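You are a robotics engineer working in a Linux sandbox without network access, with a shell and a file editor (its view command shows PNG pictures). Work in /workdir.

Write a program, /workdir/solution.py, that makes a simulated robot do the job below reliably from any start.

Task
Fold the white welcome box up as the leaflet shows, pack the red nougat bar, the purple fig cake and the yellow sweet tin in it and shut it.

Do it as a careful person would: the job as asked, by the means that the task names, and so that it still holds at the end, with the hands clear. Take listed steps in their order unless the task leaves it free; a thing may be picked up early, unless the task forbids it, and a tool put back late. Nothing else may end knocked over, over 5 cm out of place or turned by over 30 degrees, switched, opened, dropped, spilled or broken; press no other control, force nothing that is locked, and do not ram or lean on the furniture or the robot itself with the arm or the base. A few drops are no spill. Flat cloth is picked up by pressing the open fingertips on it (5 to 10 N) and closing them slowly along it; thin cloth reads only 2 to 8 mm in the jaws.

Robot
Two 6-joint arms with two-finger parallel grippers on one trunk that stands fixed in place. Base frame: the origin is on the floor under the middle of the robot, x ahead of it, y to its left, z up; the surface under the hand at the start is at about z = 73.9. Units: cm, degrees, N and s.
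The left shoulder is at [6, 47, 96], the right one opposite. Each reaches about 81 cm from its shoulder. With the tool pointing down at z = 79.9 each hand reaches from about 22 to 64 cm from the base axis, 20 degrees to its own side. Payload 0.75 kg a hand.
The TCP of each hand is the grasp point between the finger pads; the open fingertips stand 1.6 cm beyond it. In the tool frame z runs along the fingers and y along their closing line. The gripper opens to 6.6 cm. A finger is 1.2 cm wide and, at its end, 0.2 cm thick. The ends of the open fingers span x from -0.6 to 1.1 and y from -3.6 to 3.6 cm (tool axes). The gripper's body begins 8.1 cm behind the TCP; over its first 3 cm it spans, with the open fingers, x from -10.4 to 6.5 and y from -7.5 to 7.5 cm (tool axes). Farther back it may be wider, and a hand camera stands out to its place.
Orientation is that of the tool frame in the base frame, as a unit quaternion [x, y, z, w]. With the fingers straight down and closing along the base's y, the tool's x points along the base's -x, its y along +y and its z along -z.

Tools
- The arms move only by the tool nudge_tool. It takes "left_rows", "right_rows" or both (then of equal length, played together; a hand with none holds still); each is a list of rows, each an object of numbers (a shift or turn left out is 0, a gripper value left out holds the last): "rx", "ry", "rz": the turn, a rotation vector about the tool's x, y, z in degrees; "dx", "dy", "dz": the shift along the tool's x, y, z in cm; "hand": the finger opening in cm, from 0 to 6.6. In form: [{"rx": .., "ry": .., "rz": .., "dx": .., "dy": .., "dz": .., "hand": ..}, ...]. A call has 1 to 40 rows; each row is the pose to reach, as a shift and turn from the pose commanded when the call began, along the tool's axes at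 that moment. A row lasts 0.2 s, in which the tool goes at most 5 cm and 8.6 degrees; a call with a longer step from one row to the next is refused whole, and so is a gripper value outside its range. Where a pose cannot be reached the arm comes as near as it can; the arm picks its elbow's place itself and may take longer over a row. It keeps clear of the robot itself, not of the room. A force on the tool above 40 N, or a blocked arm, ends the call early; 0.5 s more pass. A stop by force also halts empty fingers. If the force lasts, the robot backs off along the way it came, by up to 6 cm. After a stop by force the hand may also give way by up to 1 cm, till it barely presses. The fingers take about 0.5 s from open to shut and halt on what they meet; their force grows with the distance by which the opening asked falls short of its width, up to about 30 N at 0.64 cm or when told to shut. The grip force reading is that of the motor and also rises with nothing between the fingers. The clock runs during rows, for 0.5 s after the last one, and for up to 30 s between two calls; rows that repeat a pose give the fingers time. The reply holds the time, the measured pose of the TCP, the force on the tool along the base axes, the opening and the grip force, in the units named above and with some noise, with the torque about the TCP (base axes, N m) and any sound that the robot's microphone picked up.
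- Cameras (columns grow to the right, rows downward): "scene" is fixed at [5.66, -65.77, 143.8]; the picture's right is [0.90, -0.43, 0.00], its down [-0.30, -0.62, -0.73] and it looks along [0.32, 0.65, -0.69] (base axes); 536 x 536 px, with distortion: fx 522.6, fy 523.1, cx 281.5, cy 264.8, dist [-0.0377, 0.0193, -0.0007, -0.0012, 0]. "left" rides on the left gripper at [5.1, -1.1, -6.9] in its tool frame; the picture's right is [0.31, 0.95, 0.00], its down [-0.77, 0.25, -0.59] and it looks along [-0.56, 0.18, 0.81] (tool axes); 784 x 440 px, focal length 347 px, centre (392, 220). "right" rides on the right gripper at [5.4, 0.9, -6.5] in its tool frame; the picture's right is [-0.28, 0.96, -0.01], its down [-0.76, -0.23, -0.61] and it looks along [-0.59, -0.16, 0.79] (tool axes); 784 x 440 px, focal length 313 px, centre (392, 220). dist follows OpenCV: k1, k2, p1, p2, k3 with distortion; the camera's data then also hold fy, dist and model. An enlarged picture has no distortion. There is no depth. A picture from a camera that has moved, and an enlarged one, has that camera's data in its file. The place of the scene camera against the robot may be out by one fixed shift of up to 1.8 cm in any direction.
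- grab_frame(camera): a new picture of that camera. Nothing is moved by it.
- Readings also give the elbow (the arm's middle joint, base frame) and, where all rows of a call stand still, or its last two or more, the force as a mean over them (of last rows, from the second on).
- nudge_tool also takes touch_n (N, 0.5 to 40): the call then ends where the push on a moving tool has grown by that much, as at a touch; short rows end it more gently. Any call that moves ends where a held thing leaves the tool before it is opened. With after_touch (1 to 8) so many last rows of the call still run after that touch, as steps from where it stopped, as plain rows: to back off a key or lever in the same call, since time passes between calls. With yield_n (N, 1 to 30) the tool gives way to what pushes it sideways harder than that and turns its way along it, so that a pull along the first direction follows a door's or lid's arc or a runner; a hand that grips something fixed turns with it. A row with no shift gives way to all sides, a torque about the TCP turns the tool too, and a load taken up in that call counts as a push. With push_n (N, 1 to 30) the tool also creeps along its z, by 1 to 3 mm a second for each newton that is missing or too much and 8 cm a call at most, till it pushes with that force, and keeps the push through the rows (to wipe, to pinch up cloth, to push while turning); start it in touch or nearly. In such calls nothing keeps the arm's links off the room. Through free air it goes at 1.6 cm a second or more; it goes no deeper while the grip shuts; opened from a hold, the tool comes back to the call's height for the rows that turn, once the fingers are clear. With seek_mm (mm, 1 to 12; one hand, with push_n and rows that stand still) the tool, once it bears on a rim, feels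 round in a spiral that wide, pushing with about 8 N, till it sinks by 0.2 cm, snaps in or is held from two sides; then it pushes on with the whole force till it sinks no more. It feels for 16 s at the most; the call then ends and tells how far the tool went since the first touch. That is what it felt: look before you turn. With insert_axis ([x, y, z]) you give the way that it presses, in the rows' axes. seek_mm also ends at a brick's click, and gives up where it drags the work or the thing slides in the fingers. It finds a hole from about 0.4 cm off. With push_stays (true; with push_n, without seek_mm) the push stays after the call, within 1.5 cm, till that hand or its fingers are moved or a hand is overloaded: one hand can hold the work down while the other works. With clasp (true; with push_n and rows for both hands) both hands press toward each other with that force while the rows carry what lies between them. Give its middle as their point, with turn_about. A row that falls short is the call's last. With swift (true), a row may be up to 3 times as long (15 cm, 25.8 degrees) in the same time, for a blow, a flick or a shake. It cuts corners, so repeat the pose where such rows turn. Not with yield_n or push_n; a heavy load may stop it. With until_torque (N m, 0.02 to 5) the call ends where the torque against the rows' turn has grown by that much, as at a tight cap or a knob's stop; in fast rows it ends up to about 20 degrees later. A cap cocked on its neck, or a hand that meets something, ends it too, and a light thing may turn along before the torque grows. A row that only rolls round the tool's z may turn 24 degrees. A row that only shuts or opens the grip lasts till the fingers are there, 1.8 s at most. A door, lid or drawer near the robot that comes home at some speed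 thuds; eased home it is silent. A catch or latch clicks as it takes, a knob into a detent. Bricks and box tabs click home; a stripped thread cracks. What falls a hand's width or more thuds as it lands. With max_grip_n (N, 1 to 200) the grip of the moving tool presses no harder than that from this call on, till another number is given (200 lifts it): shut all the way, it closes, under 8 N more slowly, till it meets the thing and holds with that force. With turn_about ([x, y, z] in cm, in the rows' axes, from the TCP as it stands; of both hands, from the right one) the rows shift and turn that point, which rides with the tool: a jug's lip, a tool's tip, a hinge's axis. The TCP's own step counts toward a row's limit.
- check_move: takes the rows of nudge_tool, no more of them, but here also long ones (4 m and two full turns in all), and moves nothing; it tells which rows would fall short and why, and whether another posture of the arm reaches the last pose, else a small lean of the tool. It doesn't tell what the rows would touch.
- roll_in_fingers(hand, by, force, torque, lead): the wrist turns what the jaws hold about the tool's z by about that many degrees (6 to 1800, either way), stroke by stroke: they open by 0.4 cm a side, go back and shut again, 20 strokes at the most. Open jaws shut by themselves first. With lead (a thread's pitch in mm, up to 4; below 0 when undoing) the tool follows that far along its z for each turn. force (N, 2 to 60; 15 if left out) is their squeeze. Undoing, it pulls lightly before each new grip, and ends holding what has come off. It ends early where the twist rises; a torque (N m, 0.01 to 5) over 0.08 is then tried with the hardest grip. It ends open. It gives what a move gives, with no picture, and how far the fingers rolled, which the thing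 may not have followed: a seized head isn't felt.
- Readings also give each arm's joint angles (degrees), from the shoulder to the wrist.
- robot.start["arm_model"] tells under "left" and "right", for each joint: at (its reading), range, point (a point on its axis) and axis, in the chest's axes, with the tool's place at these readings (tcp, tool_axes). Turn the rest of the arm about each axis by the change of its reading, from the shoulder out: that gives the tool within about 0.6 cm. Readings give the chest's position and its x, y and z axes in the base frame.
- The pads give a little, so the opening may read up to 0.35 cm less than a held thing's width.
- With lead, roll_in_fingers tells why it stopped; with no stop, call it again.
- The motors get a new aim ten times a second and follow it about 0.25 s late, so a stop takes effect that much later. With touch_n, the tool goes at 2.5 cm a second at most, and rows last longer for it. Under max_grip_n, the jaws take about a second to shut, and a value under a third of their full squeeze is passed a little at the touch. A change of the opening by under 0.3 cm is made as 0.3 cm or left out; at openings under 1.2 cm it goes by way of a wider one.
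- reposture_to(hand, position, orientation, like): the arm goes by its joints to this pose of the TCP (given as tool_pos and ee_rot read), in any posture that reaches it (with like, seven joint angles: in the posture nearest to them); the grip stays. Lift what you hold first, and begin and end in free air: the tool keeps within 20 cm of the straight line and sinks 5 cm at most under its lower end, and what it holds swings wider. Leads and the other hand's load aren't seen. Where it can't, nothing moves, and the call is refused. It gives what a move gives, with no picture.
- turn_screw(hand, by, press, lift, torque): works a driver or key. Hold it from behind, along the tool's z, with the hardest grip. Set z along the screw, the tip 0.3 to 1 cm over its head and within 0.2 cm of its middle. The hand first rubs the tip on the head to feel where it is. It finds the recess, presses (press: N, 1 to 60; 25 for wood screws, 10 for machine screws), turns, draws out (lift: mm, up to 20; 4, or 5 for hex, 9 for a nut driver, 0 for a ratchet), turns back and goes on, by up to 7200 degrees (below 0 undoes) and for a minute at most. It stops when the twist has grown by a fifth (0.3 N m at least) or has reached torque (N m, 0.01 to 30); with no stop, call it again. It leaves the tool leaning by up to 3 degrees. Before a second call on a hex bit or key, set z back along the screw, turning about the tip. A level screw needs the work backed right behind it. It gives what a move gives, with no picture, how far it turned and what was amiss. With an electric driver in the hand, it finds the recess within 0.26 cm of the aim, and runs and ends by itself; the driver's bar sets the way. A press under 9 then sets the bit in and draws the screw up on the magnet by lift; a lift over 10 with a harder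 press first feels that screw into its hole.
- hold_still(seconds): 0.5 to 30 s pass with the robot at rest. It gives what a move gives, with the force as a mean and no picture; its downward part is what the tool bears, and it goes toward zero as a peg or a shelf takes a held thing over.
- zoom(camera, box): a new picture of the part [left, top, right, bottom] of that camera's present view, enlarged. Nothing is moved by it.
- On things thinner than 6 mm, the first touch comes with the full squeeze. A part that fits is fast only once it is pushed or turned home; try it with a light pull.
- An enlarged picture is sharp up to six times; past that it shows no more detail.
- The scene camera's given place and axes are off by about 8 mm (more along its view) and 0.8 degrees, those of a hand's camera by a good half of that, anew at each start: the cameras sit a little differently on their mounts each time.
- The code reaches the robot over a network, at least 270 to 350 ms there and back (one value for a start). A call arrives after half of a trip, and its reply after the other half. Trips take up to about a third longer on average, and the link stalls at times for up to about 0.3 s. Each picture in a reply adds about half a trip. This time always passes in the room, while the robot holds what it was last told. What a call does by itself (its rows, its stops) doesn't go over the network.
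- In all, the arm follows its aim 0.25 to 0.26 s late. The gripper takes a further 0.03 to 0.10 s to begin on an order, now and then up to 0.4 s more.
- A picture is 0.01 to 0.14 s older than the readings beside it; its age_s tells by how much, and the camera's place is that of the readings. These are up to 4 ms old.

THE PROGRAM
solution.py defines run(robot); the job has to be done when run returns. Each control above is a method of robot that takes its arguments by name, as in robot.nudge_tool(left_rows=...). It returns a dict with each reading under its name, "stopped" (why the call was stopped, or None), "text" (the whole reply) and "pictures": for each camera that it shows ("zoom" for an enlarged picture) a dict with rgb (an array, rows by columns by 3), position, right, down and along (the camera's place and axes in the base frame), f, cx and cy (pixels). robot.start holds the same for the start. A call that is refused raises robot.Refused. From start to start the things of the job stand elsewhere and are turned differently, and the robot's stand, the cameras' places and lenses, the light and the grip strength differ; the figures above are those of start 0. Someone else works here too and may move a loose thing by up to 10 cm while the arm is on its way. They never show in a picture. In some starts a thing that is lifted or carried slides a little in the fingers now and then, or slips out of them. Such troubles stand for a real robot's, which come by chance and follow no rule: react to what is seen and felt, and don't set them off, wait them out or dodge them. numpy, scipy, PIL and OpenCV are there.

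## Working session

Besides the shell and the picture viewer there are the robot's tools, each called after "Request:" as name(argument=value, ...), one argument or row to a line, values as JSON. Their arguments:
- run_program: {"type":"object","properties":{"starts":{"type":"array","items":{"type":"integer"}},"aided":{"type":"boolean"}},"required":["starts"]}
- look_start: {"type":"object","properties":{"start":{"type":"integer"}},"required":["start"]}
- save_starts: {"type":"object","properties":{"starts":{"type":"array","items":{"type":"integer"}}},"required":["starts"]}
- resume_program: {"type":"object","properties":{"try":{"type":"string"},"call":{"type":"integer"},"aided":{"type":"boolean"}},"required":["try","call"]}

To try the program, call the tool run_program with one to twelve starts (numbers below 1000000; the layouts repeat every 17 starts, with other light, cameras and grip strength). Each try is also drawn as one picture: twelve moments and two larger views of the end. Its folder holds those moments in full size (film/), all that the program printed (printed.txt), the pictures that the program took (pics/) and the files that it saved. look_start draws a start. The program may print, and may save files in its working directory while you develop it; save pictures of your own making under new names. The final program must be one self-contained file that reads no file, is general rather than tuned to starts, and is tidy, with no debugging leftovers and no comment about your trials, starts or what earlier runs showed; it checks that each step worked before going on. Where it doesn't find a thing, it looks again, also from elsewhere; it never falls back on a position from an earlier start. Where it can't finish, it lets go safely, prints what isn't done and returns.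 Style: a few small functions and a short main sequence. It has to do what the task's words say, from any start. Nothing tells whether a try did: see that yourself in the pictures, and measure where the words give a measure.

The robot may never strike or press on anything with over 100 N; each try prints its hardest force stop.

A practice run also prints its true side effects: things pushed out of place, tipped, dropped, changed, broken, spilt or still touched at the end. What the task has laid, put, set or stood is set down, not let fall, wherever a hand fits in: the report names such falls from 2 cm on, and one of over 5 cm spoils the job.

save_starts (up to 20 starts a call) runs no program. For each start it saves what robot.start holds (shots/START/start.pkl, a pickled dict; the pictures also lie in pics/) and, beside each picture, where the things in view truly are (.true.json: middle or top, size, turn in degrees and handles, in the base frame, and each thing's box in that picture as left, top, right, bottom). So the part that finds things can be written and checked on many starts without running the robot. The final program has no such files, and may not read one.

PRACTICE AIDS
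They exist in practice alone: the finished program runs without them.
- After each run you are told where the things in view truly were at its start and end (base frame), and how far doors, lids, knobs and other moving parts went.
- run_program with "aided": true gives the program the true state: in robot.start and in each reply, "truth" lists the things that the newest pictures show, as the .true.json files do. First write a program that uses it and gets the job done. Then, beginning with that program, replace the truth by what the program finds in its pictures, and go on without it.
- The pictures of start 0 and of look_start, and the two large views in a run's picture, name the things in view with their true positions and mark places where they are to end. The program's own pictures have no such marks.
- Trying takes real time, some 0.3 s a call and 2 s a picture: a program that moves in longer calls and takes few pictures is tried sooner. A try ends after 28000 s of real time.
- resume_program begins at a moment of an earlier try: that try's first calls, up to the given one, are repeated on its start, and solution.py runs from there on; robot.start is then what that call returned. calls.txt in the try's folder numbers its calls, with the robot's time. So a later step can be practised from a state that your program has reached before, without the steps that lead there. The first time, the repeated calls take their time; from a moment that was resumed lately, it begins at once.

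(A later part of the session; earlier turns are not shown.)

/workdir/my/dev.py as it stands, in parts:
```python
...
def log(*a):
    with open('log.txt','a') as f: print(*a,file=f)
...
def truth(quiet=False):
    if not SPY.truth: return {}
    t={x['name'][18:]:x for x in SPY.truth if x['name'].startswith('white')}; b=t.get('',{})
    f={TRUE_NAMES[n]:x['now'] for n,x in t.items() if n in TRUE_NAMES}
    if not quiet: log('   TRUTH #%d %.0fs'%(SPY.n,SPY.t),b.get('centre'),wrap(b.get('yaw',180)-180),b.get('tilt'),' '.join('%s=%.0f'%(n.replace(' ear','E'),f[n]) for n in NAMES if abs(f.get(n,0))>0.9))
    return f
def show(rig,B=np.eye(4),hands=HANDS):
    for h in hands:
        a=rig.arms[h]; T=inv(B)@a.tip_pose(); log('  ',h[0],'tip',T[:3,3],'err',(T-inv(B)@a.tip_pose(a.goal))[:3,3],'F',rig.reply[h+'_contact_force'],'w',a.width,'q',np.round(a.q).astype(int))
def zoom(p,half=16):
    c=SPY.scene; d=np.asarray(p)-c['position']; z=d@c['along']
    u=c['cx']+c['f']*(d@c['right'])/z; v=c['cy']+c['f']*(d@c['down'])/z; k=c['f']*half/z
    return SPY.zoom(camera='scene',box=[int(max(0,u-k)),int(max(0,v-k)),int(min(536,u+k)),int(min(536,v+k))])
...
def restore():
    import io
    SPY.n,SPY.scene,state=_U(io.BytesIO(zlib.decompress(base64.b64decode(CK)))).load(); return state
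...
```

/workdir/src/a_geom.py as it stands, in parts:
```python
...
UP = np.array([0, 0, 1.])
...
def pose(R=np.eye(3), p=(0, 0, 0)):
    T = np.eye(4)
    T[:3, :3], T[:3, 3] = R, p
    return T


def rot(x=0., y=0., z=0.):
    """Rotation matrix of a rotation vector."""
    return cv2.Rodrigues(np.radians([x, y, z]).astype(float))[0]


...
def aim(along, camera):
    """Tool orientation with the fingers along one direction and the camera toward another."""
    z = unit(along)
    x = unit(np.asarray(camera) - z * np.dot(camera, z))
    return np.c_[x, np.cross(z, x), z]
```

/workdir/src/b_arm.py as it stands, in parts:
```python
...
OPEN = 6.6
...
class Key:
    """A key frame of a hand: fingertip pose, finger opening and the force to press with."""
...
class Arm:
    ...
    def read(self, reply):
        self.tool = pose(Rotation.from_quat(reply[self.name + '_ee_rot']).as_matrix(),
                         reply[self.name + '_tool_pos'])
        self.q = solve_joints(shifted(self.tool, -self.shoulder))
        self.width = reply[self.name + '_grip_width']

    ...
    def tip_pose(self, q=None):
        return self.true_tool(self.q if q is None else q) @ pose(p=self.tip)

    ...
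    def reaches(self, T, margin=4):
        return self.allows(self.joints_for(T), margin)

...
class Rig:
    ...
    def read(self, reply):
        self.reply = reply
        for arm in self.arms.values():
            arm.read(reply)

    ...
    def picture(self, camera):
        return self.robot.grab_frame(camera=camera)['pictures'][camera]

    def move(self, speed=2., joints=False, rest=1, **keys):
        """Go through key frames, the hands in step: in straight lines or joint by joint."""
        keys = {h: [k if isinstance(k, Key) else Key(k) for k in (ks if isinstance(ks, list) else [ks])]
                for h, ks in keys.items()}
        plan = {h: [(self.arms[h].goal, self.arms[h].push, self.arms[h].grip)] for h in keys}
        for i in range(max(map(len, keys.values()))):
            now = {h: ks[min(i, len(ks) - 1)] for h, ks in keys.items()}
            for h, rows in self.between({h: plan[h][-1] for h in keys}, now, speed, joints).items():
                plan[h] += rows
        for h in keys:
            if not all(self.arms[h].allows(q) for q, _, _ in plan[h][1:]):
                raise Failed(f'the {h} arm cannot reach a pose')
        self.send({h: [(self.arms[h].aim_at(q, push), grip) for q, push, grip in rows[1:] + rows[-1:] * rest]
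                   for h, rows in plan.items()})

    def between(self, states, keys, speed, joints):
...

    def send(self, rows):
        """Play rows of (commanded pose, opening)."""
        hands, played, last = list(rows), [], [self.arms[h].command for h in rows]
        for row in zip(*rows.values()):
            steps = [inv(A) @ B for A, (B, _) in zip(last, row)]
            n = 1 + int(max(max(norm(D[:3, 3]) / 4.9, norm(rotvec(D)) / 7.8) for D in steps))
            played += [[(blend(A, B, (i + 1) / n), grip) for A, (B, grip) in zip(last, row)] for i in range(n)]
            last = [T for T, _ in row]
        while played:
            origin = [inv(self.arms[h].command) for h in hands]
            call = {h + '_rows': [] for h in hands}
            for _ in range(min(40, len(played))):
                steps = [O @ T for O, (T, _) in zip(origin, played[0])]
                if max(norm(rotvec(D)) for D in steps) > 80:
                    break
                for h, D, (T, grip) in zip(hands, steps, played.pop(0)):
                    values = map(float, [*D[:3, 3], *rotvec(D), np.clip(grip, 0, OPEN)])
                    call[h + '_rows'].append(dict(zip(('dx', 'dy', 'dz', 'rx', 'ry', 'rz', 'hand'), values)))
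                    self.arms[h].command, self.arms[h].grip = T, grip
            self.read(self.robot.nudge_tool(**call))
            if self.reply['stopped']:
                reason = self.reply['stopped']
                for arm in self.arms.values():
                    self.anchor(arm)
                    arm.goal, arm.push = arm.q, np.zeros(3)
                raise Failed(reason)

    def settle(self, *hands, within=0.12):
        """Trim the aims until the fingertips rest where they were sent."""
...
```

```bash
cd /workdir && cat src/c_box.py src/d_see.py
```

```text
# ---------------------------------------------------------------- the box
# Box frame: origin in the middle of the floor's card, y toward the front wall, z up.
# A name that ends in + or - tells on which side of x = 0 the panel lies.

HALF = 0.15                                     # half the thickness of the card


def cutting_pattern():
    """For each panel of the flat blank: its parent, a point on its crease, the crease's axis, its outline."""
    def both(half):
        return half + [(-x, y) for x, y in half[::-1]]

    panels = {
        'floor': (None, None, None, both([(8.15, -8.65), (8.15, 8.65)])),
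        'front': ('floor', (0, 8.65), (1, 0), both([(8.17, 8.65), (8.32, 9.2), (8.32, 13.76)])),
        'top': ('front', (0, 13.76), (1, 0), both([(7.9, 13.76), (7.86, 14.45)])),
        'inner': ('top', (0, 14.45), (1, 0), both([(7.86, 14.45), (7.55, 19.23), (6.2, 19.23), (6.03, 19.54),
                                                   (2.92, 19.54), (2.76, 19.23)])),
        'back': ('floor', (0, -8.65), (-1, 0), both([(8.2, -13.75), (8.2, -8.65)])),
        'lid': ('back', (0, -13.75), (-1, 0), both([(7.87, -30.05), (7.87, -13.75)])),
        'flap': ('lid', (0, -30.05), (-1, 0), both([(6.13, -34.32), (7.31, -30.05)]))}
    outlines = {
        'side': [(8.15, -8.33), (13.3, -8.33), (13.3, 8.33), (8.15, 8.33)],
        'front ear': [(13.1, 8.33), (13.1, 12.3), (12.1, 14.29), (8.52, 14.29), (8.52, 8.33)],
        'back ear': [(8.53, -8.33), (8.53, -13.99), (12.12, -13.99), (13.12, -11.98), (13.12, -8.33)],
        'wing': [(7.68, -29.3), (7.91, -29.27), (12.11, -27.62), (12.11, -18.94), (11.33, -17.29),
                 (10.44, -16.01), (9.52, -15.02), (8.65, -14.43), (7.68, -14.29)]}
    for s, n in ((1, '+'), (-1, '-')):
        creases = {'side': ('floor', (s * 8.15, 0), (0, -s)), 'front ear': ('side' + n, (0, 8.33), (1, 0)),
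                   'back ear': ('side' + n, (0, -8.33), (-1, 0)), 'wing': ('lid', (s * 7.68, 0), (0, -s))}
        for name, outline in outlines.items():
            panels[name + n] = (*creases[name], [(s * x, y) for x, y in outline][::s])
    return panels


PANELS = cutting_pattern()
NAMES = list(PANELS)
SLOTS = [[(x - 1.84, 7.82), (x - 1.84, 8.29), (x + 1.84, 8.29), (x + 1.84, 7.82)] for x in (-4.5, 4.5)]


def panel_frames(folds):
    """The poses that take each panel from the flat blank to its place, given the creases' angles."""
    frames = {'floor': np.eye(4)}
    for name, (parent, point, axis, _) in list(PANELS.items())[1:]:
        R, p = rot(*folds.get(name, 0) * np.array(axis)), np.array([*point, 0.])
        frames[name] = frames[parent] @ pose(R, p - R @ p)
    return np.array([frames[name] for name in NAMES])


def within_outline(outline, points):
    A = np.array(outline)
    B, x, y = np.roll(A, -1, 0), points[:, :1], points[:, 1:2]
    slope = (B[:, 0] - A[:, 0]) / (B[:, 1] - A[:, 1] + 1e-12)
    return (((A[:, 1] > y) != (B[:, 1] > y)) & (x < A[:, 0] + slope * (y - A[:, 1]))).sum(1) % 2 == 1


def cut_edges(spacing=0.3):
    """Points on the cut edges of both faces: their panels, places, tangents and outward normals."""
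    found = []
    loops = [(i, PANELS[name][3]) for i, name in enumerate(NAMES)] + [(0, slot) for slot in SLOTS]
    for panel, loop in loops:
        for a, b in zip(np.array(loop), np.roll(loop, -1, 0)):
            n, (tx, ty) = round(norm(b - a) / spacing), unit(b - a)
            points = a + np.outer((np.arange(n) + 0.5) / max(n, 1), b - a)
            if loop not in SLOTS:
                beyond = points + 0.08 * np.array([ty, -tx])
                points = points[~np.any([within_outline(p[3], beyond) for p in PANELS.values()], 0)]
            found += [(panel, *p, z, tx, ty, 0, ty, -tx, 0) for p in points for z in (HALF, -HALF)]
    found = np.array(found)
    return found[:, 0].astype(int), found[:, 1:4], found[:, 4:7], found[:, 7:]


EDGE_PANEL, EDGE_POINT, EDGE_TANGENT, EDGE_NORMAL = cut_edges()


def edge_points(frames, which=slice(None), offset=0):
    F = frames[EDGE_PANEL[which]]
    return np.einsum('nij,nj->ni', F[:, :3, :3], EDGE_POINT[which] + offset) + F[:, :3, 3]


def edges_in_sight(frames, eye):
    """Indices of the edge points that face the eye and that no other panel hides."""
    points = edge_points(frames)
    facing = np.sum(frames[EDGE_PANEL, :3, 2] * (eye - points), 1) * np.sign(EDGE_POINT[:, 2])
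    seen = facing > 0.1 * norm(eye - points, axis=1)
    for i, name in enumerate(NAMES):
        p, e = apply(inv(frames[i]), points), apply(inv(frames[i]), eye)
        for z in (HALF, -HALF):
            t = (z - p[:, 2]) / (e[2] - p[:, 2] + 1e-9)
            k = np.flatnonzero(seen & (t > 0.002) & (t < 1) & (EDGE_PANEL != i))
            seen[k[within_outline(PANELS[name][3], p[k] + t[k, None] * (e - p[k]))]] = False
    return np.flatnonzero(seen)


# ---------------------------------------------------------------- seeing

def camera_pose(picture):
    U, _, V = np.linalg.svd(np.c_[picture['right'], picture['down'], picture['along']])
    return pose(U @ V, picture['position'])


def sample(image, pixels):
    return cv2.remap(image, np.float32(pixels - 0.5), None, cv2.INTER_LINEAR, borderMode=cv2.BORDER_REPLICATE)


class View:
    """A picture with the pose of its camera."""

    def __init__(self, picture, T):
        self.T, self.f, self.centre = T, picture['f'], np.array([picture['cx'], picture['cy']])
        self.rgb = cv2.GaussianBlur(np.float32(picture['rgb']), (0, 0), 0.7)
        self.size = np.array(self.rgb.shape[1::-1])
        r, g, b = np.moveaxis(np.log(self.rgb + 25), 2, 0)
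        self.green = g - (r + b) / 2
        self.white = (r + b) / 2 - np.clip(self.green, -0.15, 0.3)
        black = np.uint8((self.rgb.max(2) < 60) & (self.green < 0.09))
        self.robot = cv2.dilate(cv2.morphologyEx(black, cv2.MORPH_OPEN, np.ones((15, 15))), np.ones((7, 7))) > 0

    def project(self, points, T=None):
        d = apply(inv(self.T if T is None else T), points)
        return self.centre + self.f * d[..., :2] / np.maximum(d[..., 2:], 1e-3)

    def on_plane(self, pixels, z):
        rays = np.c_[(pixels - self.centre) / self.f, np.ones(len(pixels))] @ self.T[:3, :3].T
        return self.T[:3, 3] + rays * ((z - self.T[2, 3]) / np.minimum(rays[:, 2:], -0.05))

    def shows(self, pixels):
        """Whether pixels lie in the picture and off the robot's own black parts."""
        inside = (abs(pixels - self.size / 2) < self.size / 2 - 3).all(-1)
        u, v = np.moveaxis(np.where(inside[..., None], pixels, 0).astype(int), -1, 0)
        return inside & ~self.robot[v, u]

    def edge_pixels(self, frames, which, T=None):
        """Where edge points lie in the picture, and their outward normals there."""
        at, along, out = (self.project(edge_points(frames, which, 0.05 * d), T)
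                          for d in (0, EDGE_TANGENT[which], EDGE_NORMAL[which]))
        normal = (along - at)[:, ::-1] * [1, -1]
        normal /= norm(normal, axis=1)[:, None] + 1e-9
        return at, normal * np.sign(np.sum(normal * (out - at), 1))[:, None]

    def find_edges(self, pixels, normals, reach):
        """How far along each normal the white ends, and how clearly."""
        s = np.arange(-1.5 * reach - 1.5, 1.5 * reach + 1.6, 0.5)
        profile = sample(self.white, pixels[:, None] + normals[:, None] * s[:, None])
        drop, s = (profile[:, :-4] - profile[:, 4:]) / 2, s[3:-3]
        before, here, after = drop[:, :-2], drop[:, 1:-1], drop[:, 2:]
        peak = (here > before) & (here >= after)
        best = np.arange(len(pixels)), (np.minimum(here, 0.12) * peak * np.exp(-0.5 * (s / reach) ** 2)).argmax(1)
        fine = np.clip((before - after)[best] / ((before - 2 * here + after)[best] - 1e-9), -1, 1) / 4
        return s[best[1]] + fine, np.clip((here[best] - 0.025) / 0.04, 0, 1) * peak[best]

    def edge_maps(self, blur):
        """For 16 directions, how near each pixel is to an edge where the white ends in that direction."""
        smooth = cv2.GaussianBlur(self.white, (0, 0), 0.8)
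        gx, gy = cv2.Sobel(smooth, -1, 1, 0) / 8, cv2.Sobel(smooth, -1, 0, 1) / 8
        slope = np.hypot(gx, gy) + 1e-6
        strength = np.clip((slope - 0.015) / 0.04, 0, 1) * ~self.robot
        maps = [np.float32(strength * (gx * cos(a) + gy * sin(a) < -0.9 * slope)) for a in np.arange(16) * 22.5]
        return np.array([cv2.GaussianBlur(cv2.dilate(m, np.ones((2 * blur - 1,) * 2)), (0, 0), blur) for m in maps])

    def edge_match(self, maps, pixels, normals):
        shown = self.shows(pixels)
        u, v = np.moveaxis(np.where(shown[..., None], pixels, 0).astype(int), -1, 0)
        return maps[np.round(atan2(normals[..., 1], normals[..., 0]) / 22.5).astype(int) % 16, v, u] * shown, shown


def fit_edges(views, model, x, spread, reaches=(12, 9, 7, 5, 4, 3, 2, 1.5, 1.5)):
    """Fit model(x) = (panel frames, camera poses) to the cut edges in the views, x being 0 +- spread beforehand.

    Returns x, its information matrix, and for each panel how many of its points fit and how many were in sight."""
    prior = np.diag(1 / np.asarray(spread, float) ** 2)
    for reach in reaches:
        frames, cameras = model(x)
        nudged = [model(x + 0.01 * d) for d in np.eye(len(x))]
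        J, miss, clear, panel = [np.zeros((0, len(x)))], [[]], [[]], [[]]
        for i, view in enumerate(views):
            which = edges_in_sight(frames, cameras[i][:3, 3])
            which = which[view.shows(view.project(edge_points(frames, which), cameras[i]))]
            if len(which):
                at, normal = view.edge_pixels(frames, which, cameras[i])
                J.append(np.transpose([np.sum((view.project(edge_points(F, which), C[i]) - at) * normal, 1) / 0.01
                                       for F, C in nudged]))
                found = view.find_edges(at, normal, reach)
                miss, clear, panel = miss + [found[0]], clear + [found[1]], panel + [EDGE_PANEL[which]]
        J, miss, clear, panel = map(np.concatenate, (J, miss, clear, panel))
        step = np.zeros(len(x))
        for _ in range(5):
            weight = clear / (1 + ((miss - J @ step) * 2.5 / reach) ** 2) ** 2 / (reach / 2) ** 2
            information = J.T @ (J * weight[:, None])
            step = np.linalg.solve(information + prior, J.T @ (weight * miss) - prior @ x)
        x = x + step
    fits = (clear > 0.5) & (abs(miss - J @ step) < 1.3)
    return x, information, *(np.bincount(panel.astype(int), w, len(NAMES)) for w in (fits, np.ones(len(fits))))


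def find_blank(view, z):
    """Rough pose of the flat blank: its shape is matched to what is white, with green table around it."""
    grid = np.stack([*np.mgrid[-30:110:0.5, -85:75:0.5], np.full((280, 320), z)], -1)
    pixels = view.project(grid)
    known = view.shows(pixels) & (grid[..., 0] > 17) & (norm(grid[..., :2] - view.T[:2, 3], axis=2) < 60)
    lit = known & (sample(view.rgb.max(2), pixels) > 80)
    green = np.uint8(np.clip(500 * sample(view.green, pixels) + 100, 0, 255))
    split = cv2.threshold(green[lit], 0, 255, cv2.THRESH_OTSU)[0]
    card = np.float32(lit * np.where(green > split, -1, 1))
    best = (-np.inf,)
    for turn in range(-180, 180, 3):
        shape = np.zeros((161, 161), np.float32)
        for panel in PANELS.values():
            corners = (np.array(panel[3]) @ rot(z=turn)[:2, :2].T)[:, ::-1] * 2 + 80
            cv2.fillPoly(shape, [np.int32(np.round(corners * 8))], 1, shift=3)
        shape = 3 * shape - 2 * cv2.dilate(shape, np.ones((11, 11)))
        _, score, _, (j, i) = cv2.minMaxLoc(cv2.matchTemplate(card, shape, cv2.TM_CCORR))
        best = max(best, (score, turn, i + 80, j + 80))
    return pose(rot(z=best[1]), grid[best[2:]])


def camera_over_blank(view, box, search):
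    """The camera's pose in the flat blank's frame, its information matrix and the share of edge that fits."""
    flat, guess = panel_frames({}), inv(box) @ view.T
    which = edges_in_sight(flat, guess[:3, 3])[::2]
    at, normals = view.edge_pixels(flat, which, guess)
    near = (abs(at - view.size / 2) < view.size / 2 + 40).all(1)
    turns = np.mgrid[-1:1:17j, -1:1:17j, -1:1:7j].reshape(3, -1).T * search
    rays = apply(inv(guess), EDGE_POINT[which[near]]) @ Rotation.from_rotvec(np.radians(turns)).as_matrix()
    score = view.edge_match(view.edge_maps(3), view.centre + view.f * rays[..., :2] / rays[..., 2:], normals[near])[0]
    x, information, fit, seen = fit_edges([view], lambda x: (flat, [guess @ twist(x)]),
                                          np.r_[turns[score.sum(1).argmax()], 0, 0, 0], [8, 8, 8, 4, 4, 4])
    return guess @ twist(x), information, fit.sum() / max(seen.sum(), 200)


def fingertip_pixel(view, arm, side):
    """Where the corner of a fingertip that is nearest to the camera shows, against a light ground."""
    corner = arm.tip + [0.55, side * (arm.width / 2 + 0.05), 0]
    at, across = view.project([corner, corner + [0, 1, 0]], arm.mount)
    low = np.maximum(at.astype(int) - 70, 0)
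    patch = view.rgb[low[1]:low[1] + 140, low[0]:low[0] + 140].mean(2)
    dark = np.uint8(patch < np.mean(np.percentile(patch, [3, 80])))
    _, labels, stats, _ = cv2.connectedComponentsWithStats(cv2.morphologyEx(dark, cv2.MORPH_OPEN, np.ones((9, 9))))
    body = cv2.dilate(np.uint8(labels == 1 + stats[1:, 4].argmax()), np.ones((13, 13)))
    pixels = np.argwhere(body & dark)[:, ::-1] + low + 0.5
    outward = unit(across - at)[::-1] * [1, -1]
    height = pixels @ outward
    return pixels[height > height.max() - 1.5].mean(0) + 0.7 * outward


def calibrate_tip(rig, arm):
    """Find the fingertips in the hand's own camera, open and shut."""
    seen = []
    for grip, sides in ((0, [0]), (OPEN, [-1, 1])):
        rig.move(rest=4, **{arm.name: Key(arm.tip_pose(arm.goal), grip)})
        view = View(rig.picture(arm.name), arm.camera())
        seen += [([0.55, s * (arm.width / 2 + 0.05), 0], fingertip_pixel(view, arm, s)) for s in sides]
    corners, pixels = map(np.array, zip(*seen))
    fit = least_squares(lambda tip: (view.project(corners + tip, arm.mount) - pixels).ravel(), TIP)
    log('tip', arm.name, fit.x - TIP, fit.fun)  # DEV
    if abs(fit.fun).max() < 2 and norm(fit.x - TIP) < 2.5:
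        arm.tip = fit.x
        return True
    return False


class Survey:
    """Calibrates the arms on the flat blank and finds where that lies, from the views taken so far."""
    SPREAD = np.array([0.7, 0.6, 0.6, 2, 2, 3, 0.5, 0.5, 0.5, 0.4, 0.4, 1, 0.9, 0.9, 0.9])

    def __init__(self, rig):
        self.rig, self.z, self.places, self.views = rig, 74.1, [], []

    @property
    def box(self):
        x, y, turn = self.places[-1]
        return pose(rot(z=turn), [x, y, self.z])

    def moved_to(self, box):
        self.places.append(np.array([*box[:2, 3], atan2(box[1, 0], box[0, 0])]))

    def look(self, hand, anywhere=False):
        arm = self.rig.arms[hand]
        view = View(self.rig.picture(hand), arm.camera())
        guess = find_blank(view, self.z) if anywhere else self.box
        camera, information, share = camera_over_blank(view, guess, 6)
        log('look', hand, round(share, 2), rotvec(inv(guess @ camera) @ view.T), (guess @ camera - view.T)[:3, 3])  # DEV
        if share < 0.55:
            return False
        if not self.places:
            self.moved_to(guess)
        noise = 2 * inv(information + 1e-3 * np.eye(6)) + np.diag([0.12] * 3 + [0.05] * 3) ** 2
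        self.views.append((arm, arm.q, len(self.places) - 1, camera, np.linalg.cholesky(inv(noise)).T))
        self.solve()
        return True

    def solve(self):
        def misfit(x):
            errors, places = dict(zip(HANDS, x[:30].reshape(2, 15))), x[31:].reshape(-1, 3)
            out = [x[:30] / np.tile(self.SPREAD, 2), [(x[30] - 74.1) / 1.0], (places - self.places).ravel() / 20]
            for arm, q, place, camera, weight in self.views:
                box = pose(rot(z=places[place, 2]), [*places[place, :2], x[30]])
                D = inv(box @ camera) @ arm.true_tool(q, errors[arm.name]) @ arm.mount
                r = weight @ np.r_[rotvec(D), D[:3, 3]]
                out.append(r / (1 + r @ r / 30) ** 0.25)
            return np.concatenate(out)

        arms = self.rig.arms
        x = least_squares(misfit, np.r_[arms['left'].errors, arms['right'].errors, self.z, np.ravel(self.places)],
                          method='lm', ftol=1e-4).x
        arms['left'].errors, arms['right'].errors, self.z = x[:15], x[15:30], x[30]
        self.places = list(x[31:].reshape(-1, 3))
```

```bash
cd /workdir && cat my/dev.py my/env.py my/build.py my/res.sh my/last.sh my/e1.py my/e2.py
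```

```text
# ---- development harness
import pickle, base64, time, zlib, traceback
np.set_printoptions(precision=2,suppress=True,linewidth=220)
TRUE_NAMES={'front wall':'front','wall top':'top','inner wall':'inner','back wall':'back','lid':'lid','lid flap':'flap','left side':'side+','right side':'side-','left front ear':'front ear+','right front ear':'front ear-','left back ear':'back ear+','right back ear':'back ear-','left lid wing':'wing+','right lid wing':'wing-'}
def log(*a):
    with open('log.txt','a') as f: print(*a,file=f)
class Spy:
    def __init__(s,robot,n=0): s._r=robot; s.n=n; s.start=robot.start; s.Refused=robot.Refused; s.truth=robot.start.get('truth'); s.scene=robot.start.get('pictures',{}).get('scene'); s.t=0
    def __getattr__(s,k):
        def f(**kw):
            r=getattr(s._r,k)(**kw); s.n+=1; s.truth=r.get('truth',s.truth); s.t=r.get('time',s.t)
            for l in r['text'].split('\n'):
                if any(w in l for w in ('sound','heard','click','thud','stopped')): log('   !!',s.n,l[:200])
            return r
        return f
def truth(quiet=False):
    if not SPY.truth: return {}
    t={x['name'][18:]:x for x in SPY.truth if x['name'].startswith('white')}; b=t.get('',{})
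    f={TRUE_NAMES[n]:x['now'] for n,x in t.items() if n in TRUE_NAMES}
    if not quiet: log('   TRUTH #%d %.0fs'%(SPY.n,SPY.t),b.get('centre'),wrap(b.get('yaw',180)-180),b.get('tilt'),' '.join('%s=%.0f'%(n.replace(' ear','E'),f[n]) for n in NAMES if abs(f.get(n,0))>0.9))
    return f
def show(rig,B=np.eye(4),hands=HANDS):
    for h in hands:
        a=rig.arms[h]; T=inv(B)@a.tip_pose(); log('  ',h[0],'tip',T[:3,3],'err',(T-inv(B)@a.tip_pose(a.goal))[:3,3],'F',rig.reply[h+'_contact_force'],'w',a.width,'q',np.round(a.q).astype(int))
def zoom(p,half=16):
    c=SPY.scene; d=np.asarray(p)-c['position']; z=d@c['along']
    u=c['cx']+c['f']*(d@c['right'])/z; v=c['cy']+c['f']*(d@c['down'])/z; k=c['f']*half/z
    return SPY.zoom(camera='scene',box=[int(max(0,u-k)),int(max(0,v-k)),int(min(536,u+k)),int(min(536,v+k))])
class _P(pickle.Pickler):
    def persistent_id(s,o):
        if o is SPY: return 'SPY'
        if isinstance(o,type) and globals().get(o.__name__) is o and o.__module__==Rig.__module__: return o.__name__
class _U(pickle.Unpickler):
    def persistent_load(s,k): return globals()[k]
def checkpoint(name,state):
    with open(f'ck_{name}.pkl','wb') as f: _P(f).dump((SPY.n,{k:v for k,v in SPY.scene.items() if k!='rgb'},state))
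    log('CHECKPOINT',name,'call',SPY.n,'time',SPY.t)
def restore():
    import io
    SPY.n,SPY.scene,state=_U(io.BytesIO(zlib.decompress(base64.b64decode(CK)))).load(); return state
def run(robot):
    global SPY
    SPY=Spy(robot)
    try: main(SPY)
    except Exception: log(traceback.format_exc()[-900:])
    truth()
import glob as _g
exec(compile(''.join(open(f).read() for f in sorted(_g.glob('/workdir/src/*.py')))+open('/workdir/my/dev.py').read(),'/workdir/solution.py','exec'))
log=print
import json
from PIL import Image
def loadpic(f):
    c=json.load(open(f[:-4]+'.json')); c={k:(np.array(v) if isinstance(v,list) else v) for k,v in c.items()}; c['rgb']=np.array(Image.open(f).convert('RGB')); return c
class _S: pass
SPY=_S()
def loadck(f): return _U(open(f,'rb')).load()[2]
"""build.py EXP.py [CHECKPOINT.pkl]: development build.  build.py final: the tidy program."""
import sys,glob,base64,zlib
src=''.join(open(f).read() for f in sorted(glob.glob('/workdir/src/*.py')))
if sys.argv[1]=='final':
    src=''.join(l for l in src.splitlines(True) if not l.rstrip().endswith('# DEV')).rstrip()+'\n'
else:
    src=src.replace('def run(robot)','def real_run(robot)')+open('/workdir/my/dev.py').read()+open(sys.argv[1]).read()
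    if len(sys.argv)>2: src+='\nCK=%r\n'%base64.b64encode(zlib.compress(open(sys.argv[2],'rb').read()))
compile(src,'solution.py','exec')
open('/workdir/solution.py','w').write(src)
#!/bin/bash
# res.sh [cols] [width]: log and montage of the last run
cd /workdir; d=$(my/last.sh); cut -c1-220 $d/log.txt
python3 - "$d" ${1:-4} ${2:-460} <<'PY'
import sys,glob
from PIL import Image, ImageDraw
d,cols,w=sys.argv[1],int(sys.argv[2]),int(sys.argv[3]); h=int(w*440/784)
fs=[f for f in sorted(glob.glob(d+'/pics/*.png')) if '/000_' not in f][-24:]
ims=[]
for f in fs:
    i=Image.open(f).convert('RGB')
    if i.size[0]<1.4*i.size[1]: k=int(i.size[0]*440/784); t=(i.size[1]-k)//2; i=i.crop((0,t,i.size[0],t+k))
    i=i.resize((w,h),Image.LANCZOS); ImageDraw.Draw(i).text((3,3),f.split('/')[-1],fill=(255,0,0)); ims.append(i)
if ims:
    W=Image.new('RGB',(w*min(cols,len(ims)),h*((len(ims)+cols-1)//cols)))
    for j,i in enumerate(ims): W.paste(i,(w*(j%cols),h*(j//cols)))
    W.save('my/m.png')
PY
#!/bin/bash
ls -d /workdir/runs/*/ | sort | tail -1
def looking(arm,target,eye,camera):
    R=aim(np.subtract(target,eye),camera)@rot(z=90)
    return pose(R,eye)@inv(arm.mount)@pose(p=arm.tip)
def main(robot):
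    rig=Rig(robot); sv=Survey(rig); L,R=rig.arms['left'],rig.arms['right']
    rig.move(speed=4,joints=True,left=pose(aim(-UP,[-1,0,0]),[30,40,100]),right=Key(looking(R,[38,-18,74],[33,-20,116],[-1,0,0]),OPEN))
    t=time.process_time(); sv.look('right',True); log(sv.places,time.process_time()-t)
    for h,s in (('right',-1),('left',1)):
        arm=rig.arms[h]; first=h=='left'; tip=False
        Ts=[]
        for az,tilt,hgt in ((180,0,24),(90,20,14),(270,0,14),(0,0,16),(135,10,12),(225,25,10),(45,0,14),(315,30,10),(180,35,10),(90,40,12),(270,40,8)):
            Rt=aim([0.2*cos(az)+.1,0.2*sin(az)-s*np.tan(np.radians(tilt)),-1],[cos(az),sin(az),0]); al=Rt@arm.mount[:3,2]; cam=Rt@(arm.mount[:3,3]-TIP)
            p=np.array([0,s*2,0])-cam-al*(hgt+cam[2])/-al[2]*0.8; p[2]=hgt
            T=sv.box@pose(Rt,p)
            if arm.reaches(T) and al[2]<-.5 and T[0,3]>24: Ts.append(T)
        Ts=Ts[:1]+sorted(Ts[1:],key=lambda T:arm.joints_for(T)[5]); log(len(Ts))
        for T in Ts:
            rig.move(speed=4,joints=True,rest=2,**{h:Key(T,OPEN)}); show(rig,sv.box,[h])
            sv.look(h,first); first=False
        rig.move(speed=4,joints=True,**{h:sv.box@pose(aim(-UP,[-1,0,0]),[0,0,7])}); calibrate_tip(rig,arm)
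        rig.move(speed=4,joints=True,**{h:pose(aim(-UP,[-1,0,0]),[32,s*35,95])})
        log(arm.errors,sv.places,sv.z)
    checkpoint('cal',(rig,sv))
def finger(R,p,side=0,grip=OPEN,x=0):
    return pose(R,np.asarray(p,float)-R@[x,side*grip/2,0])
def main(robot):
    rig,sv=restore(); B=sv.box; R=rig.arms['right']
    RL=aim([0.3,-0.3,-1],[-1,0,0]); RR=aim([-.9,.9,-1],[-1,-1,0]); sd=1 if RR[2,1]<0 else -1
    P=lambda R,*p:B@pose(R,p); Q=lambda *p:B@finger(RR,p,sd,OPEN,.55)
    log(R.joints_for(Q(14.5,-6,0)))
    rig.move(speed=4,joints=True,left=Key(P(RL,-3,0,6),0),right=Key(Q(14.5,-6,6),OPEN))
    rig.move(left=P(RL,-3,0,1),right=Q(14.5,-6,1)); show(rig,B); zoom(B[:3,3]+[5,0,0],20)
    rig.move(speed=.4,left=[P(RL,-3,0,.35),Key(P(RL,-3,0,.35),push=[0,0,-14])],right=[Q(14.5,-6,0),Key(Q(14.5,-6,-.05),push=[0,0,-2])]); show(rig,B); truth()
    for f in (2,4,7,10):
        rig.move(speed=.4,rest=2,right=[Key(Q(13.3,-6,-.05),push=[-f,0,-1.5])]); show(rig,B,['right']); truth()
    rig.picture('right'); rig.picture('left')
    for a in (3,6,10,25,45):
        rig.move(speed=.2,right=Key(Q(8.15+5.1*cos(a),-6,5.1*sin(a)-.05),push=[-6*cos(a),0,-6*sin(a)])); show(rig,B,['right']); truth()
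    rig.picture('right'); rig.picture('left');zoom(B[:3,3]+[5,0,0],20)
```

```bash
cd /workdir && ls shots/11 shots/11/pics && python3 -c "
import json
t=json.load(open('shots/11/pics/000_scene.true.json'))
print(type(t))
for x in (t if isinstance(t,list) else t.get('things',t)): print(json.dumps(x)[:420])
" | head -40; ls runs/010_start11 runs/010_start11/pics; cat runs/010_start11/log.txt
```

```text
shots/11:
pics
start.pkl

shots/11/pics:
000_left.json
000_left.png
000_left.true.json
000_right.json
000_right.png
000_right.true.json
000_scene.json
000_scene.png
000_scene.true.json
<class 'dict'>
{"name": "white welcome box", "centre": [31.9, -5.5, 73.8], "size": [16.3, 17.3, 0.3], "yaw": -180.0, "tilt": 0, "foot_top_z": [73.7, 74.0], "box": [201, 292, 301, 363]}
{"name": "red nougat bar", "centre": [23.4, 24.8, 74.6], "size": [11.0, 3.8, 1.9], "yaw": -79.0, "tilt": 0, "foot_top_z": [73.7, 75.6], "box": [180, 221, 209, 251]}
{"name": "white welcome box inside", "top": [31.9, -5.7, 74.0], "size": [13.6, 13.6], "yaw": -180.0}
{"name": "purple fig cake", "centre": [32.1, 43.4, 74.7], "size": [7.0, 4.8, 2.0], "yaw": -91.0, "tilt": 0, "foot_top_z": [73.7, 75.7], "box": [215, 175, 237, 198]}
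{"name": "yellow sweet tin", "centre": [33.0, 29.5, 74.7], "size": [5.4, 5.4, 2.0], "yaw": 93.0, "tilt": 0, "foot_top_z": [73.7, 75.7], "box": [223, 208, 248, 228]}
{"name": "white welcome box left side", "centre": [42.6, -5.5, 73.8], "moves": "turns", "axis": [0.0, -1.0, 0.0], "pivot": [40.0, -5.5, 73.8], "now": -0.0, "shut_open": [90.0, 0.0], "box": [286, 290, 328, 353]}
{"name": "white welcome box front wall", "centre": [31.9, 5.7, 73.8], "moves": "turns", "axis": [1.0, 0.0, 0.0], "pivot": [31.9, 3.1, 73.8], "now": -0.0, "shut_open": [90.0, 0.0], "box": [199, 276, 286, 298]}
{"name": "white welcome box left front ear", "centre": [42.6, 5.7, 73.8], "handles": [[41.5, 8.0, 73.8]], "moves": "turns", "axis": [1.0, 0.0, 0.0], "pivot": [42.6, 2.8, 73.8], "now": -0.0, "shut_open": [90.0, 0.0], "box": [282, 272, 310, 293]}
{"name": "white welcome box wall top", "centre": [31.9, 8.6, 73.8], "moves": "turns", "axis": [1.0, 0.0, 0.0], "pivot": [31.9, 8.2, 73.8], "now": -0.0, "shut_open": [90.0, 0.0], "box": [201, 274, 280, 282]}
{"name": "white welcome box back wall", "centre": [31.9, -16.8, 73.8], "moves": "turns", "axis": [-1.0, 0.0, 0.0], "pivot": [31.9, -14.2, 73.8], "now": -0.0, "shut_open": [90.0, 0.0], "box": [208, 353, 306, 385]}
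{"name": "white welcome box right side", "centre": [21.2, -5.5, 73.8], "moves": "turns", "axis": [0.0, 1.0, 0.0], "pivot": [23.7, -5.5, 73.8], "now": -0.0, "shut_open": [90.0, 0.0], "box": [175, 300, 208, 365]}
{"name": "white welcome box left back ear", "centre": [42.6, -16.7, 73.8], "handles": [[41.6, -18.9, 73.8]], "moves": "turns", "axis": [-1.0, 0.0, 0.0], "pivot": [42.7, -13.8, 73.8], "now": 0.0, "shut_open": [90.0, 0.0], "box": [303, 349, 332, 377]}
{"name": "white welcome box inner wall", "centre": [31.9, 11.4, 73.8], "handles": [[31.9, 13.1, 73.8]], "moves": "turns", "axis": [1.0, 0.0, 0.0], "pivot": [31.9, 8.9, 73.8], "now": -0.0, "shut_open": [90.0, 0.0], "box": [201, 259, 279, 280]}
{"name": "white welcome box right front ear", "centre": [21.2, 5.7, 73.8], "handles": [[21.6, 8.0, 73.8]], "moves": "turns", "axis": [1.0, 0.0, 0.0], "pivot": [21.1, 2.8, 73.8], "now": -0.0, "shut_open": [90.0, 0.0], "box": [175, 280, 200, 301]}
{"name": "tennis ball", "centre": [55.2, 31.5, 77.4], "size": [6.6, 6.6, 6.6], "yaw": 118.0, "tilt": 0, "foot_top_z": [74.1, 80.7], "box": [317, 181, 346, 210]}
{"name": "white welcome box right back ear", "centre": [21.2, -16.7, 73.8], "handles": [[21.6, -18.9, 73.8]], "moves": "turns", "axis": [-1.0, 0.0, 0.0], "pivot": [21.1, -13.9, 73.8], "now": 0.0, "shut_open": [90.0, 0.0], "box": [180, 361, 208, 389]}
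runs/010_start11:
calls.txt
film
film.png
log.txt
pics
printed.txt
solution.py

runs/010_start11/pics:
087_zoom.json
087_zoom.png
094_right.json
094_right.png
095_left.json
095_left.png
102_right.json
102_right.png
103_left.json
103_left.png
104_zoom.json
104_zoom.png
[ 27.29  66.43  48.8   47.16  85.3  -31.56]
   l tip [-3.21 -0.    0.75] err [-0.21 -0.   -0.25] F [-2.3, 3.4, 4.4] w 0.0 q [-69  46  82  15  33 -88]
   r tip [13.54 -4.27  3.65] err [ 0.1  -0.1   0.06] F [-13.7, -7.8, 5.4] w 6.59 q [ 27  65  50  47  86 -31]
   l tip [-3.08 -0.21  0.48] err [-0.08 -0.21  0.13] F [1.5, -3.1, 16.6] w 0.0 q [-69  46  82  16  31 -90]
   r tip [13.57 -4.28  2.67] err [ 0.12 -0.11  0.13] F [-12.5, -7.3, 9.1] w 6.53 q [ 27  66  49  47  85 -31]
   TRUTH #67 138s [32.0, -5.8, 73.8] 0.0 0 
   r tip [12.3  -4.26  2.74] err [ 0.06 -0.09  0.19] F [18.5, 8.0, -5.7] w 6.59 q [ 28  63  55  48  83 -34]
   TRUTH #68 139s [32.0, -5.8, 73.8] 0.0 0 
   r tip [12.27 -4.26  2.83] err [ 0.03 -0.1   0.28] F [5.7, 0.3, -3.5] w 6.59 q [ 28  63  55  47  83 -34]
   TRUTH #69 141s [32.0, -5.8, 73.8] 0.0 0 
   r tip [11.96 -4.14  2.83] err [-0.29  0.03  0.29] F [19.7, 6.4, -6.3] w 6.59 q [ 28  63  55  47  83 -34]
   TRUTH #70 142s [31.8, -5.8, 73.8] -1.0 0 
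   r tip [11.49 -4.15  2.88] err [-0.75  0.02  0.33] F [11.0, -0.6, -3.2] w 6.59 q [ 28  63  55  47  84 -35]
   TRUTH #71 144s [31.5, -5.9, 73.8] -3.0 0 
   r tip [11.52 -4.14  2.9 ] err [-0.67  0.02  0.09] F [9.3, 2.0, -5.3] w 6.59 q [ 28  63  55  47  84 -34]
   TRUTH #74 146s [31.5, -6.0, 73.8] -3.0 0 
   r tip [11.14 -3.84  3.06] err [-1.03  0.33 -0.02] F [14.6, 5.9, -7.4] w 6.59 q [ 29  63  55  47  84 -33]
   TRUTH #75 148s [31.5, -6.0, 73.8] -3.0 0 
   r tip [ 9.94 -2.91  3.26] err [-2.18  1.26 -0.17] F [16.1, 9.5, -8.8] w 6.59 q [ 30  63  56  47  85 -33]
   TRUTH #76 149s [31.5, -6.0, 73.8] -3.0 0 
   r tip [ 9.58 -3.12  4.31] err [-2.14  1.05 -0.39] F [16.3, 9.0, -7.6] w 6.59 q [ 30  61  58  47  84 -33]
   TRUTH #77 152s [31.5, -6.0, 73.8] -3.0 0 
   r tip [ 9.05 -3.41  5.59] err [-1.66  0.76 -0.56] F [14.7, 8.2, -7.1] w 6.59 q [ 30  57  63  48  83 -33]
   TRUTH #78 154s [31.5, -6.0, 73.8] -3.0 0 
   TRUTH #81 154s [31.5, -6.0, 73.8] -3.0 0 
```

View /workdir/shots/11/pics/000_scene.png

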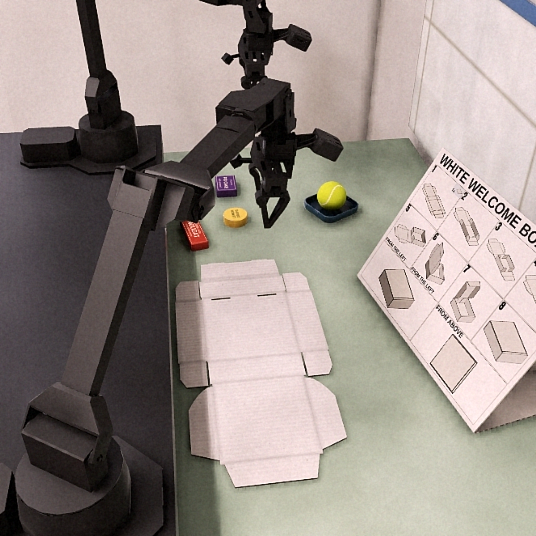

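```bash
cd /workdir && python3 - <<'E'
s=open('src/b_arm.py').read()
s=s.replace("def move(self, speed=2., joints=False, rest=1, **keys):","def move(self, speed=2., joints=False, rest=1, options={}, **keys):")
s=s.replace("                   for h, rows in plan.items()})\n","                   for h, rows in plan.items()}, options)\n")
s=s.replace("def send(self, rows):","def send(self, rows, options={}):")
s=s.replace("self.robot.nudge_tool(**call))","self.robot.nudge_tool(**call, **options))")
open('src/b_arm.py','w').write(s)
E
cat > my/e3.py <<'E'
def finger(R,p,side=0,grip=OPEN,x=0):
    return pose(R,np.asarray(p,float)-R@[x,side*grip/2,0])
def main(robot):
    rig,sv=restore(); B=sv.box; R=rig.arms['right']
    def Rr(a): return rot(y=-a)@aim(-UP,[0,-1,0])
    sd=1 if Rr(0)[0,1]<0 else -1   # finger on the -X side
    Q=lambda a,p,g:B@finger(Rr(a),p,sd,g)
    rig.move(speed=4,joints=True,right=Key(Q(-3,[7.0,-3,6],OPEN),OPEN),left=B@pose(aim([.3,-1,-.7],[0,0,1]),[8,10,5]) if rig.arms['left'].reaches(B@pose(aim([.3,-1,-.7],[0,0,1]),[8,10,5])) else B@pose(aim([.3,-.6,-1],[-1,1,0]),[8,10,5]))
    rig.move(right=Q(-3,[7.0,-3,1],OPEN)); rig.settle('right'); show(rig,B); zoom(B[:3,3]+[8,0,0],12)
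    rig.move(speed=.3,rest=2,right=[Q(-3,[7.0,-3,.15],OPEN),Key(Q(-3,[7.0,-3,.15],OPEN),push=[0,0,-12])]); show(rig,B,['right']); truth(); rig.picture('right')
    for g in (6.2,5.9,5.6):
        rig.move(rest=3,right=Key(R.tip_pose(R.goal),g,[0,0,-12])); show(rig,B,['right']); truth(); log(rig.reply['right_grip_force'])
    rig.picture('right')
    w=R.width; x0=7.0+(OPEN-w)/2
    for a in (0,3,6,10,15,25,35):
        rig.move(speed=.2,right=Key(Q(a,[x0,-3,.15],w),g,[0,0,-12])); show(rig,B,['right']); truth(); log(rig.reply['right_grip_force'])
    rig.picture('right'); rig.picture('left');zoom(B[:3,3]+[8,0,0],12)
    rig.move(rest=3,right=Key(R.tip_pose(R.goal),OPEN,[0,0,-5])); truth()
    rig.move(right=Key(R.tip_pose(R.goal)@pose(p=[0,0,-6]),OPEN)); zoom(B[:3,3]+[8,0,0],12); truth()
E
python3 my/build.py my/e3.py runs/008_start11/ck_cal.pkl
```

```text
(no output)
```

Request:
resume_program(
  try="008_start11",
  call=63,
  aided=true,
)

```text
start 11: the program ran to its end; ended at 162 s after 23 calls; force stops 0; side effects: none; picture: runs/011_start11/film.png
truly, at the start (base frame, cm): white welcome box middle [31.9, -5.5, 73.8], turned -180.0 degrees; red nougat bar middle [23.4, 24.8, 74.6], turned -79.0 degrees; white welcome box inside top [31.9, -5.7, 74.0], turned -180.0 degrees; purple fig cake middle [32.1, 43.4, 74.7], turned -91.0 degrees; yellow sweet tin middle [33.0, 29.5, 74.7], turned 93.0 degrees; white welcome box left side middle [42.6, -5.5, 73.8], turned to -0.0 degrees (shut 90.0, open 0.0); white welcome box front wall middle [31.9, 5.7, 73.8], turned to -0.0 degrees (shut 90.0, open 0.0); white welcome box left front ear middle [42.6, 5.7, 73.8], turned to -0.0 degrees (shut 90.0, open 0.0); white welcome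 box wall top middle [31.9, 8.6, 73.8], turned to -0.0 degrees (shut 90.0, open 0.0); white welcome box back wall middle [31.9, -16.8, 73.8], turned to -0.0 degrees (shut 90.0, open 0.0); white welcome box right side middle [21.2, -5.5, 73.8], turned to -0.0 degrees (shut 90.0, open 0.0); white welcome box left back ear middle [42.6, -16.7, 73.8], turned to 0.0 degrees (shut 90.0, open 0.0); white welcome box inner wall middle [31.9, 11.4, 73.8], turned to -0.0 degrees (shut 90.0, open 0.0); white welcome box right front ear middle [21.2, 5.7, 73.8], turned to -0.0 degrees (shut 90.0, open 0.0); tennis ball middle [55.2, 31.5, 77.4], turned 118.0 degrees; white welcome box right back ear middle [21.2, -16.7, 73.8], turned to 0.0 degrees (shut 90.0, open 0.0)
truly, at the end (base frame, cm): white welcome box middle [31.8, -5.6, 73.9], turned 180.0 degrees; red nougat bar middle [23.4, 24.8, 74.6], turned -79.0 degrees; white welcome box inside top [31.8, -5.8, 74.0], turned 180.0 degrees; purple fig cake middle [32.1, 43.4, 74.7], turned -91.0 degrees; yellow sweet tin middle [33.0, 29.5, 74.7], turned 93.0 degrees; white welcome box left front ear middle [42.6, 5.6, 73.9], turned to 0.0 degrees (shut 90.0, open 0.0); white welcome box front wall middle [31.9, 5.6, 73.9], turned to 0.1 degrees (shut 90.0, open 0.0); white welcome box wall top middle [31.9, 8.5, 73.9], turned to -0.0 degrees (shut 90.0, open 0.0); white welcome box left side middle [42.5, -5.7, 73.9], turned to 0.1 degrees (shut 90.0, open 0.0); white welcome box inner wall middle [31.9, 11.3, 73.9], turned to -0.0 degrees (shut 90.0, open 0.0); white welcome box left back ear middle [42.5, -16.9, 73.9], turned to 0.0 degrees (shut 90.0, open 0.0); white welcome box back wall middle [31.8, -16.9, 73.8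], turned to -0.0 degrees (shut 90.0, open 0.0); white welcome box right side middle [21.1, -5.6, 73.9], turned to 0.0 degrees (shut 90.0, open 0.0); white welcome box right front ear middle [21.2, 5.7, 73.9], turned to 0.0 degrees (shut 90.0, open 0.0); white welcome box right back ear middle [21.1, -16.8, 73.9], turned to 0.0 degrees (shut 90.0, open 0.0); white welcome box left lid wing middle [41.4, -28.0, 73.9], turned to 0.0 degrees (shut 90.0, open 0.0)
truly, parts that move: white welcome box left side turns from 90 (shut) to 0 (open) degrees: -0 at the start, -0 to 9.1 on the way, 0.1 at the end; white welcome box front wall turns from 90 (shut) to 0 (open) degrees: -0 at the start, -0 to 0.1 on the way, 0.1 at the end; white welcome box left front ear turns from 90 (shut) to 0 (open) degrees: -0 at the start, -0 to -0 on the way, 0 at the end; white welcome box wall top turns from 90 (shut) to 0 (open) degrees: -0 at the start, -0 to -0 on the way, -0 at the end; white welcome box back wall turns from 90 (shut) to 0 (open) degrees: -0 at the start, -0 to -0 on the way, -0 at the end; white welcome box right side turns from 90 (shut) to 0 (open) degrees: -0 at the start, -0 to -0 on the way, 0 at the end; white welcome box left back ear turns from 90 (shut) to 0 (open) degrees: 0 at the start, 0 to 0 on the way, 0 at the end; white welcome box inner wall turns from 90 (shut) to 0 (open) degrees: -0 at the start, -0 to -0 on the way, -0 at the end
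```

```bash
cd /workdir && my/res.sh 3 560
```

```text
   l tip [7.99 9.99 4.96] err [-0.01 -0.01 -0.04] F [-4.2, 4.8, 4.2] w 6.59 q [ -41   37  113 -132   32  -30]
   r tip [10.36 -2.99  0.87] err [0.07 0.01 0.04] F [2.0, -0.2, 3.7] w 6.59 q [ 47  51  68   1  61 -45]
   r tip [10.36 -3.07  0.14] err [ 0.06 -0.07  0.16] F [-7.5, -7.9, 18.3] w 6.54 q [ 47  51  68   1  60 -45]
   TRUTH #68 140s [31.9, -5.5, 73.9] 0.0 0 
   r tip [10.49 -3.09  0.13] err [ 0.2  -0.09  0.15] F [-2.4, -3.8, 18.3] w 6.22 q [ 47  51  68   1  60 -45]
   TRUTH #70 142s [32.0, -5.5, 73.8] 0.0 0 
2.3
   r tip [10.5  -3.09  0.13] err [ 0.21 -0.09  0.15] F [0.0, -1.0, 18.3] w 6.05 q [ 47  51  68   1  60 -45]
   TRUTH #71 143s [32.1, -5.5, 73.8] 0.0 0 
4.0
   r tip [10.49 -3.08  0.13] err [ 0.19 -0.08  0.15] F [-0.4, -1.1, 17.9] w 5.86 q [ 47  51  68   2  60 -45]
   TRUTH #72 145s [32.1, -5.5, 73.8] 0.0 0 
7.6
   r tip [10.43 -3.16  0.33] err [ 0.13 -0.16  0.18] F [9.5, 8.7, 5.6] w 5.78 q [ 48  50  71  -1  57 -43]
   TRUTH #74 147s [32.0, -5.6, 73.8] 0.0 0 side+=3
4.7
   r tip [10.38 -3.17  0.46] err [ 0.08 -0.17  0.16] F [9.3, 10.7, 6.2] w 5.76 q [ 49  48  74  -4  54 -41]
   TRUTH #75 148s [32.0, -5.6, 73.8] 0.0 0 side+=7
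3.7
   r tip [10.38 -3.16  0.6 ] err [ 0.1  -0.16  0.15] F [7.7, 9.0, 5.0] w 5.74 q [ 50  47  77  -6  50 -38]
   TRUTH #76 150s [32.0, -5.6, 73.8] 0.0 0 side+=9
4.0
   r tip [10.23 -3.18  0.78] err [-0.02 -0.18  0.12] F [6.5, 10.0, 4.7] w 5.6 q [ 51  45  80 -11  46 -33]
   TRUTH #77 152s [32.0, -5.6, 73.8] 0.0 0 
0.1
   r tip [10.18 -3.19  1.05] err [-0.02 -0.19  0.15] F [6.6, 9.0, 5.4] w 5.58 q [ 53  43  84 -18  42 -27]
   TRUTH #78 153s [32.0, -5.6, 73.8] 0.0 0 
0.0
   r tip [ 9.94 -3.19  1.53] err [-0.09 -0.19  0.14] F [5.3, 7.5, 6.0] w 5.58 q [ 56  41  90 -35  37 -10]
   TRUTH #79 155s [32.0, -5.6, 73.8] 0.0 0 
0.0
   r tip [ 9.65 -3.2   1.94] err [-0.12 -0.2   0.11] F [2.1, 4.9, 6.2] w 5.57 q [ 60  40  96 -55  35  12]
   TRUTH #80 157s [32.0, -5.6, 73.8] 0.0 0 
0.0
   TRUTH #84 160s [32.0, -5.6, 73.8] 0.0 0 
   TRUTH #86 161s [31.8, -5.6, 73.9] 0.0 0 
   TRUTH #86 161s [31.8, -5.6, 73.9] 0.0 0 
```

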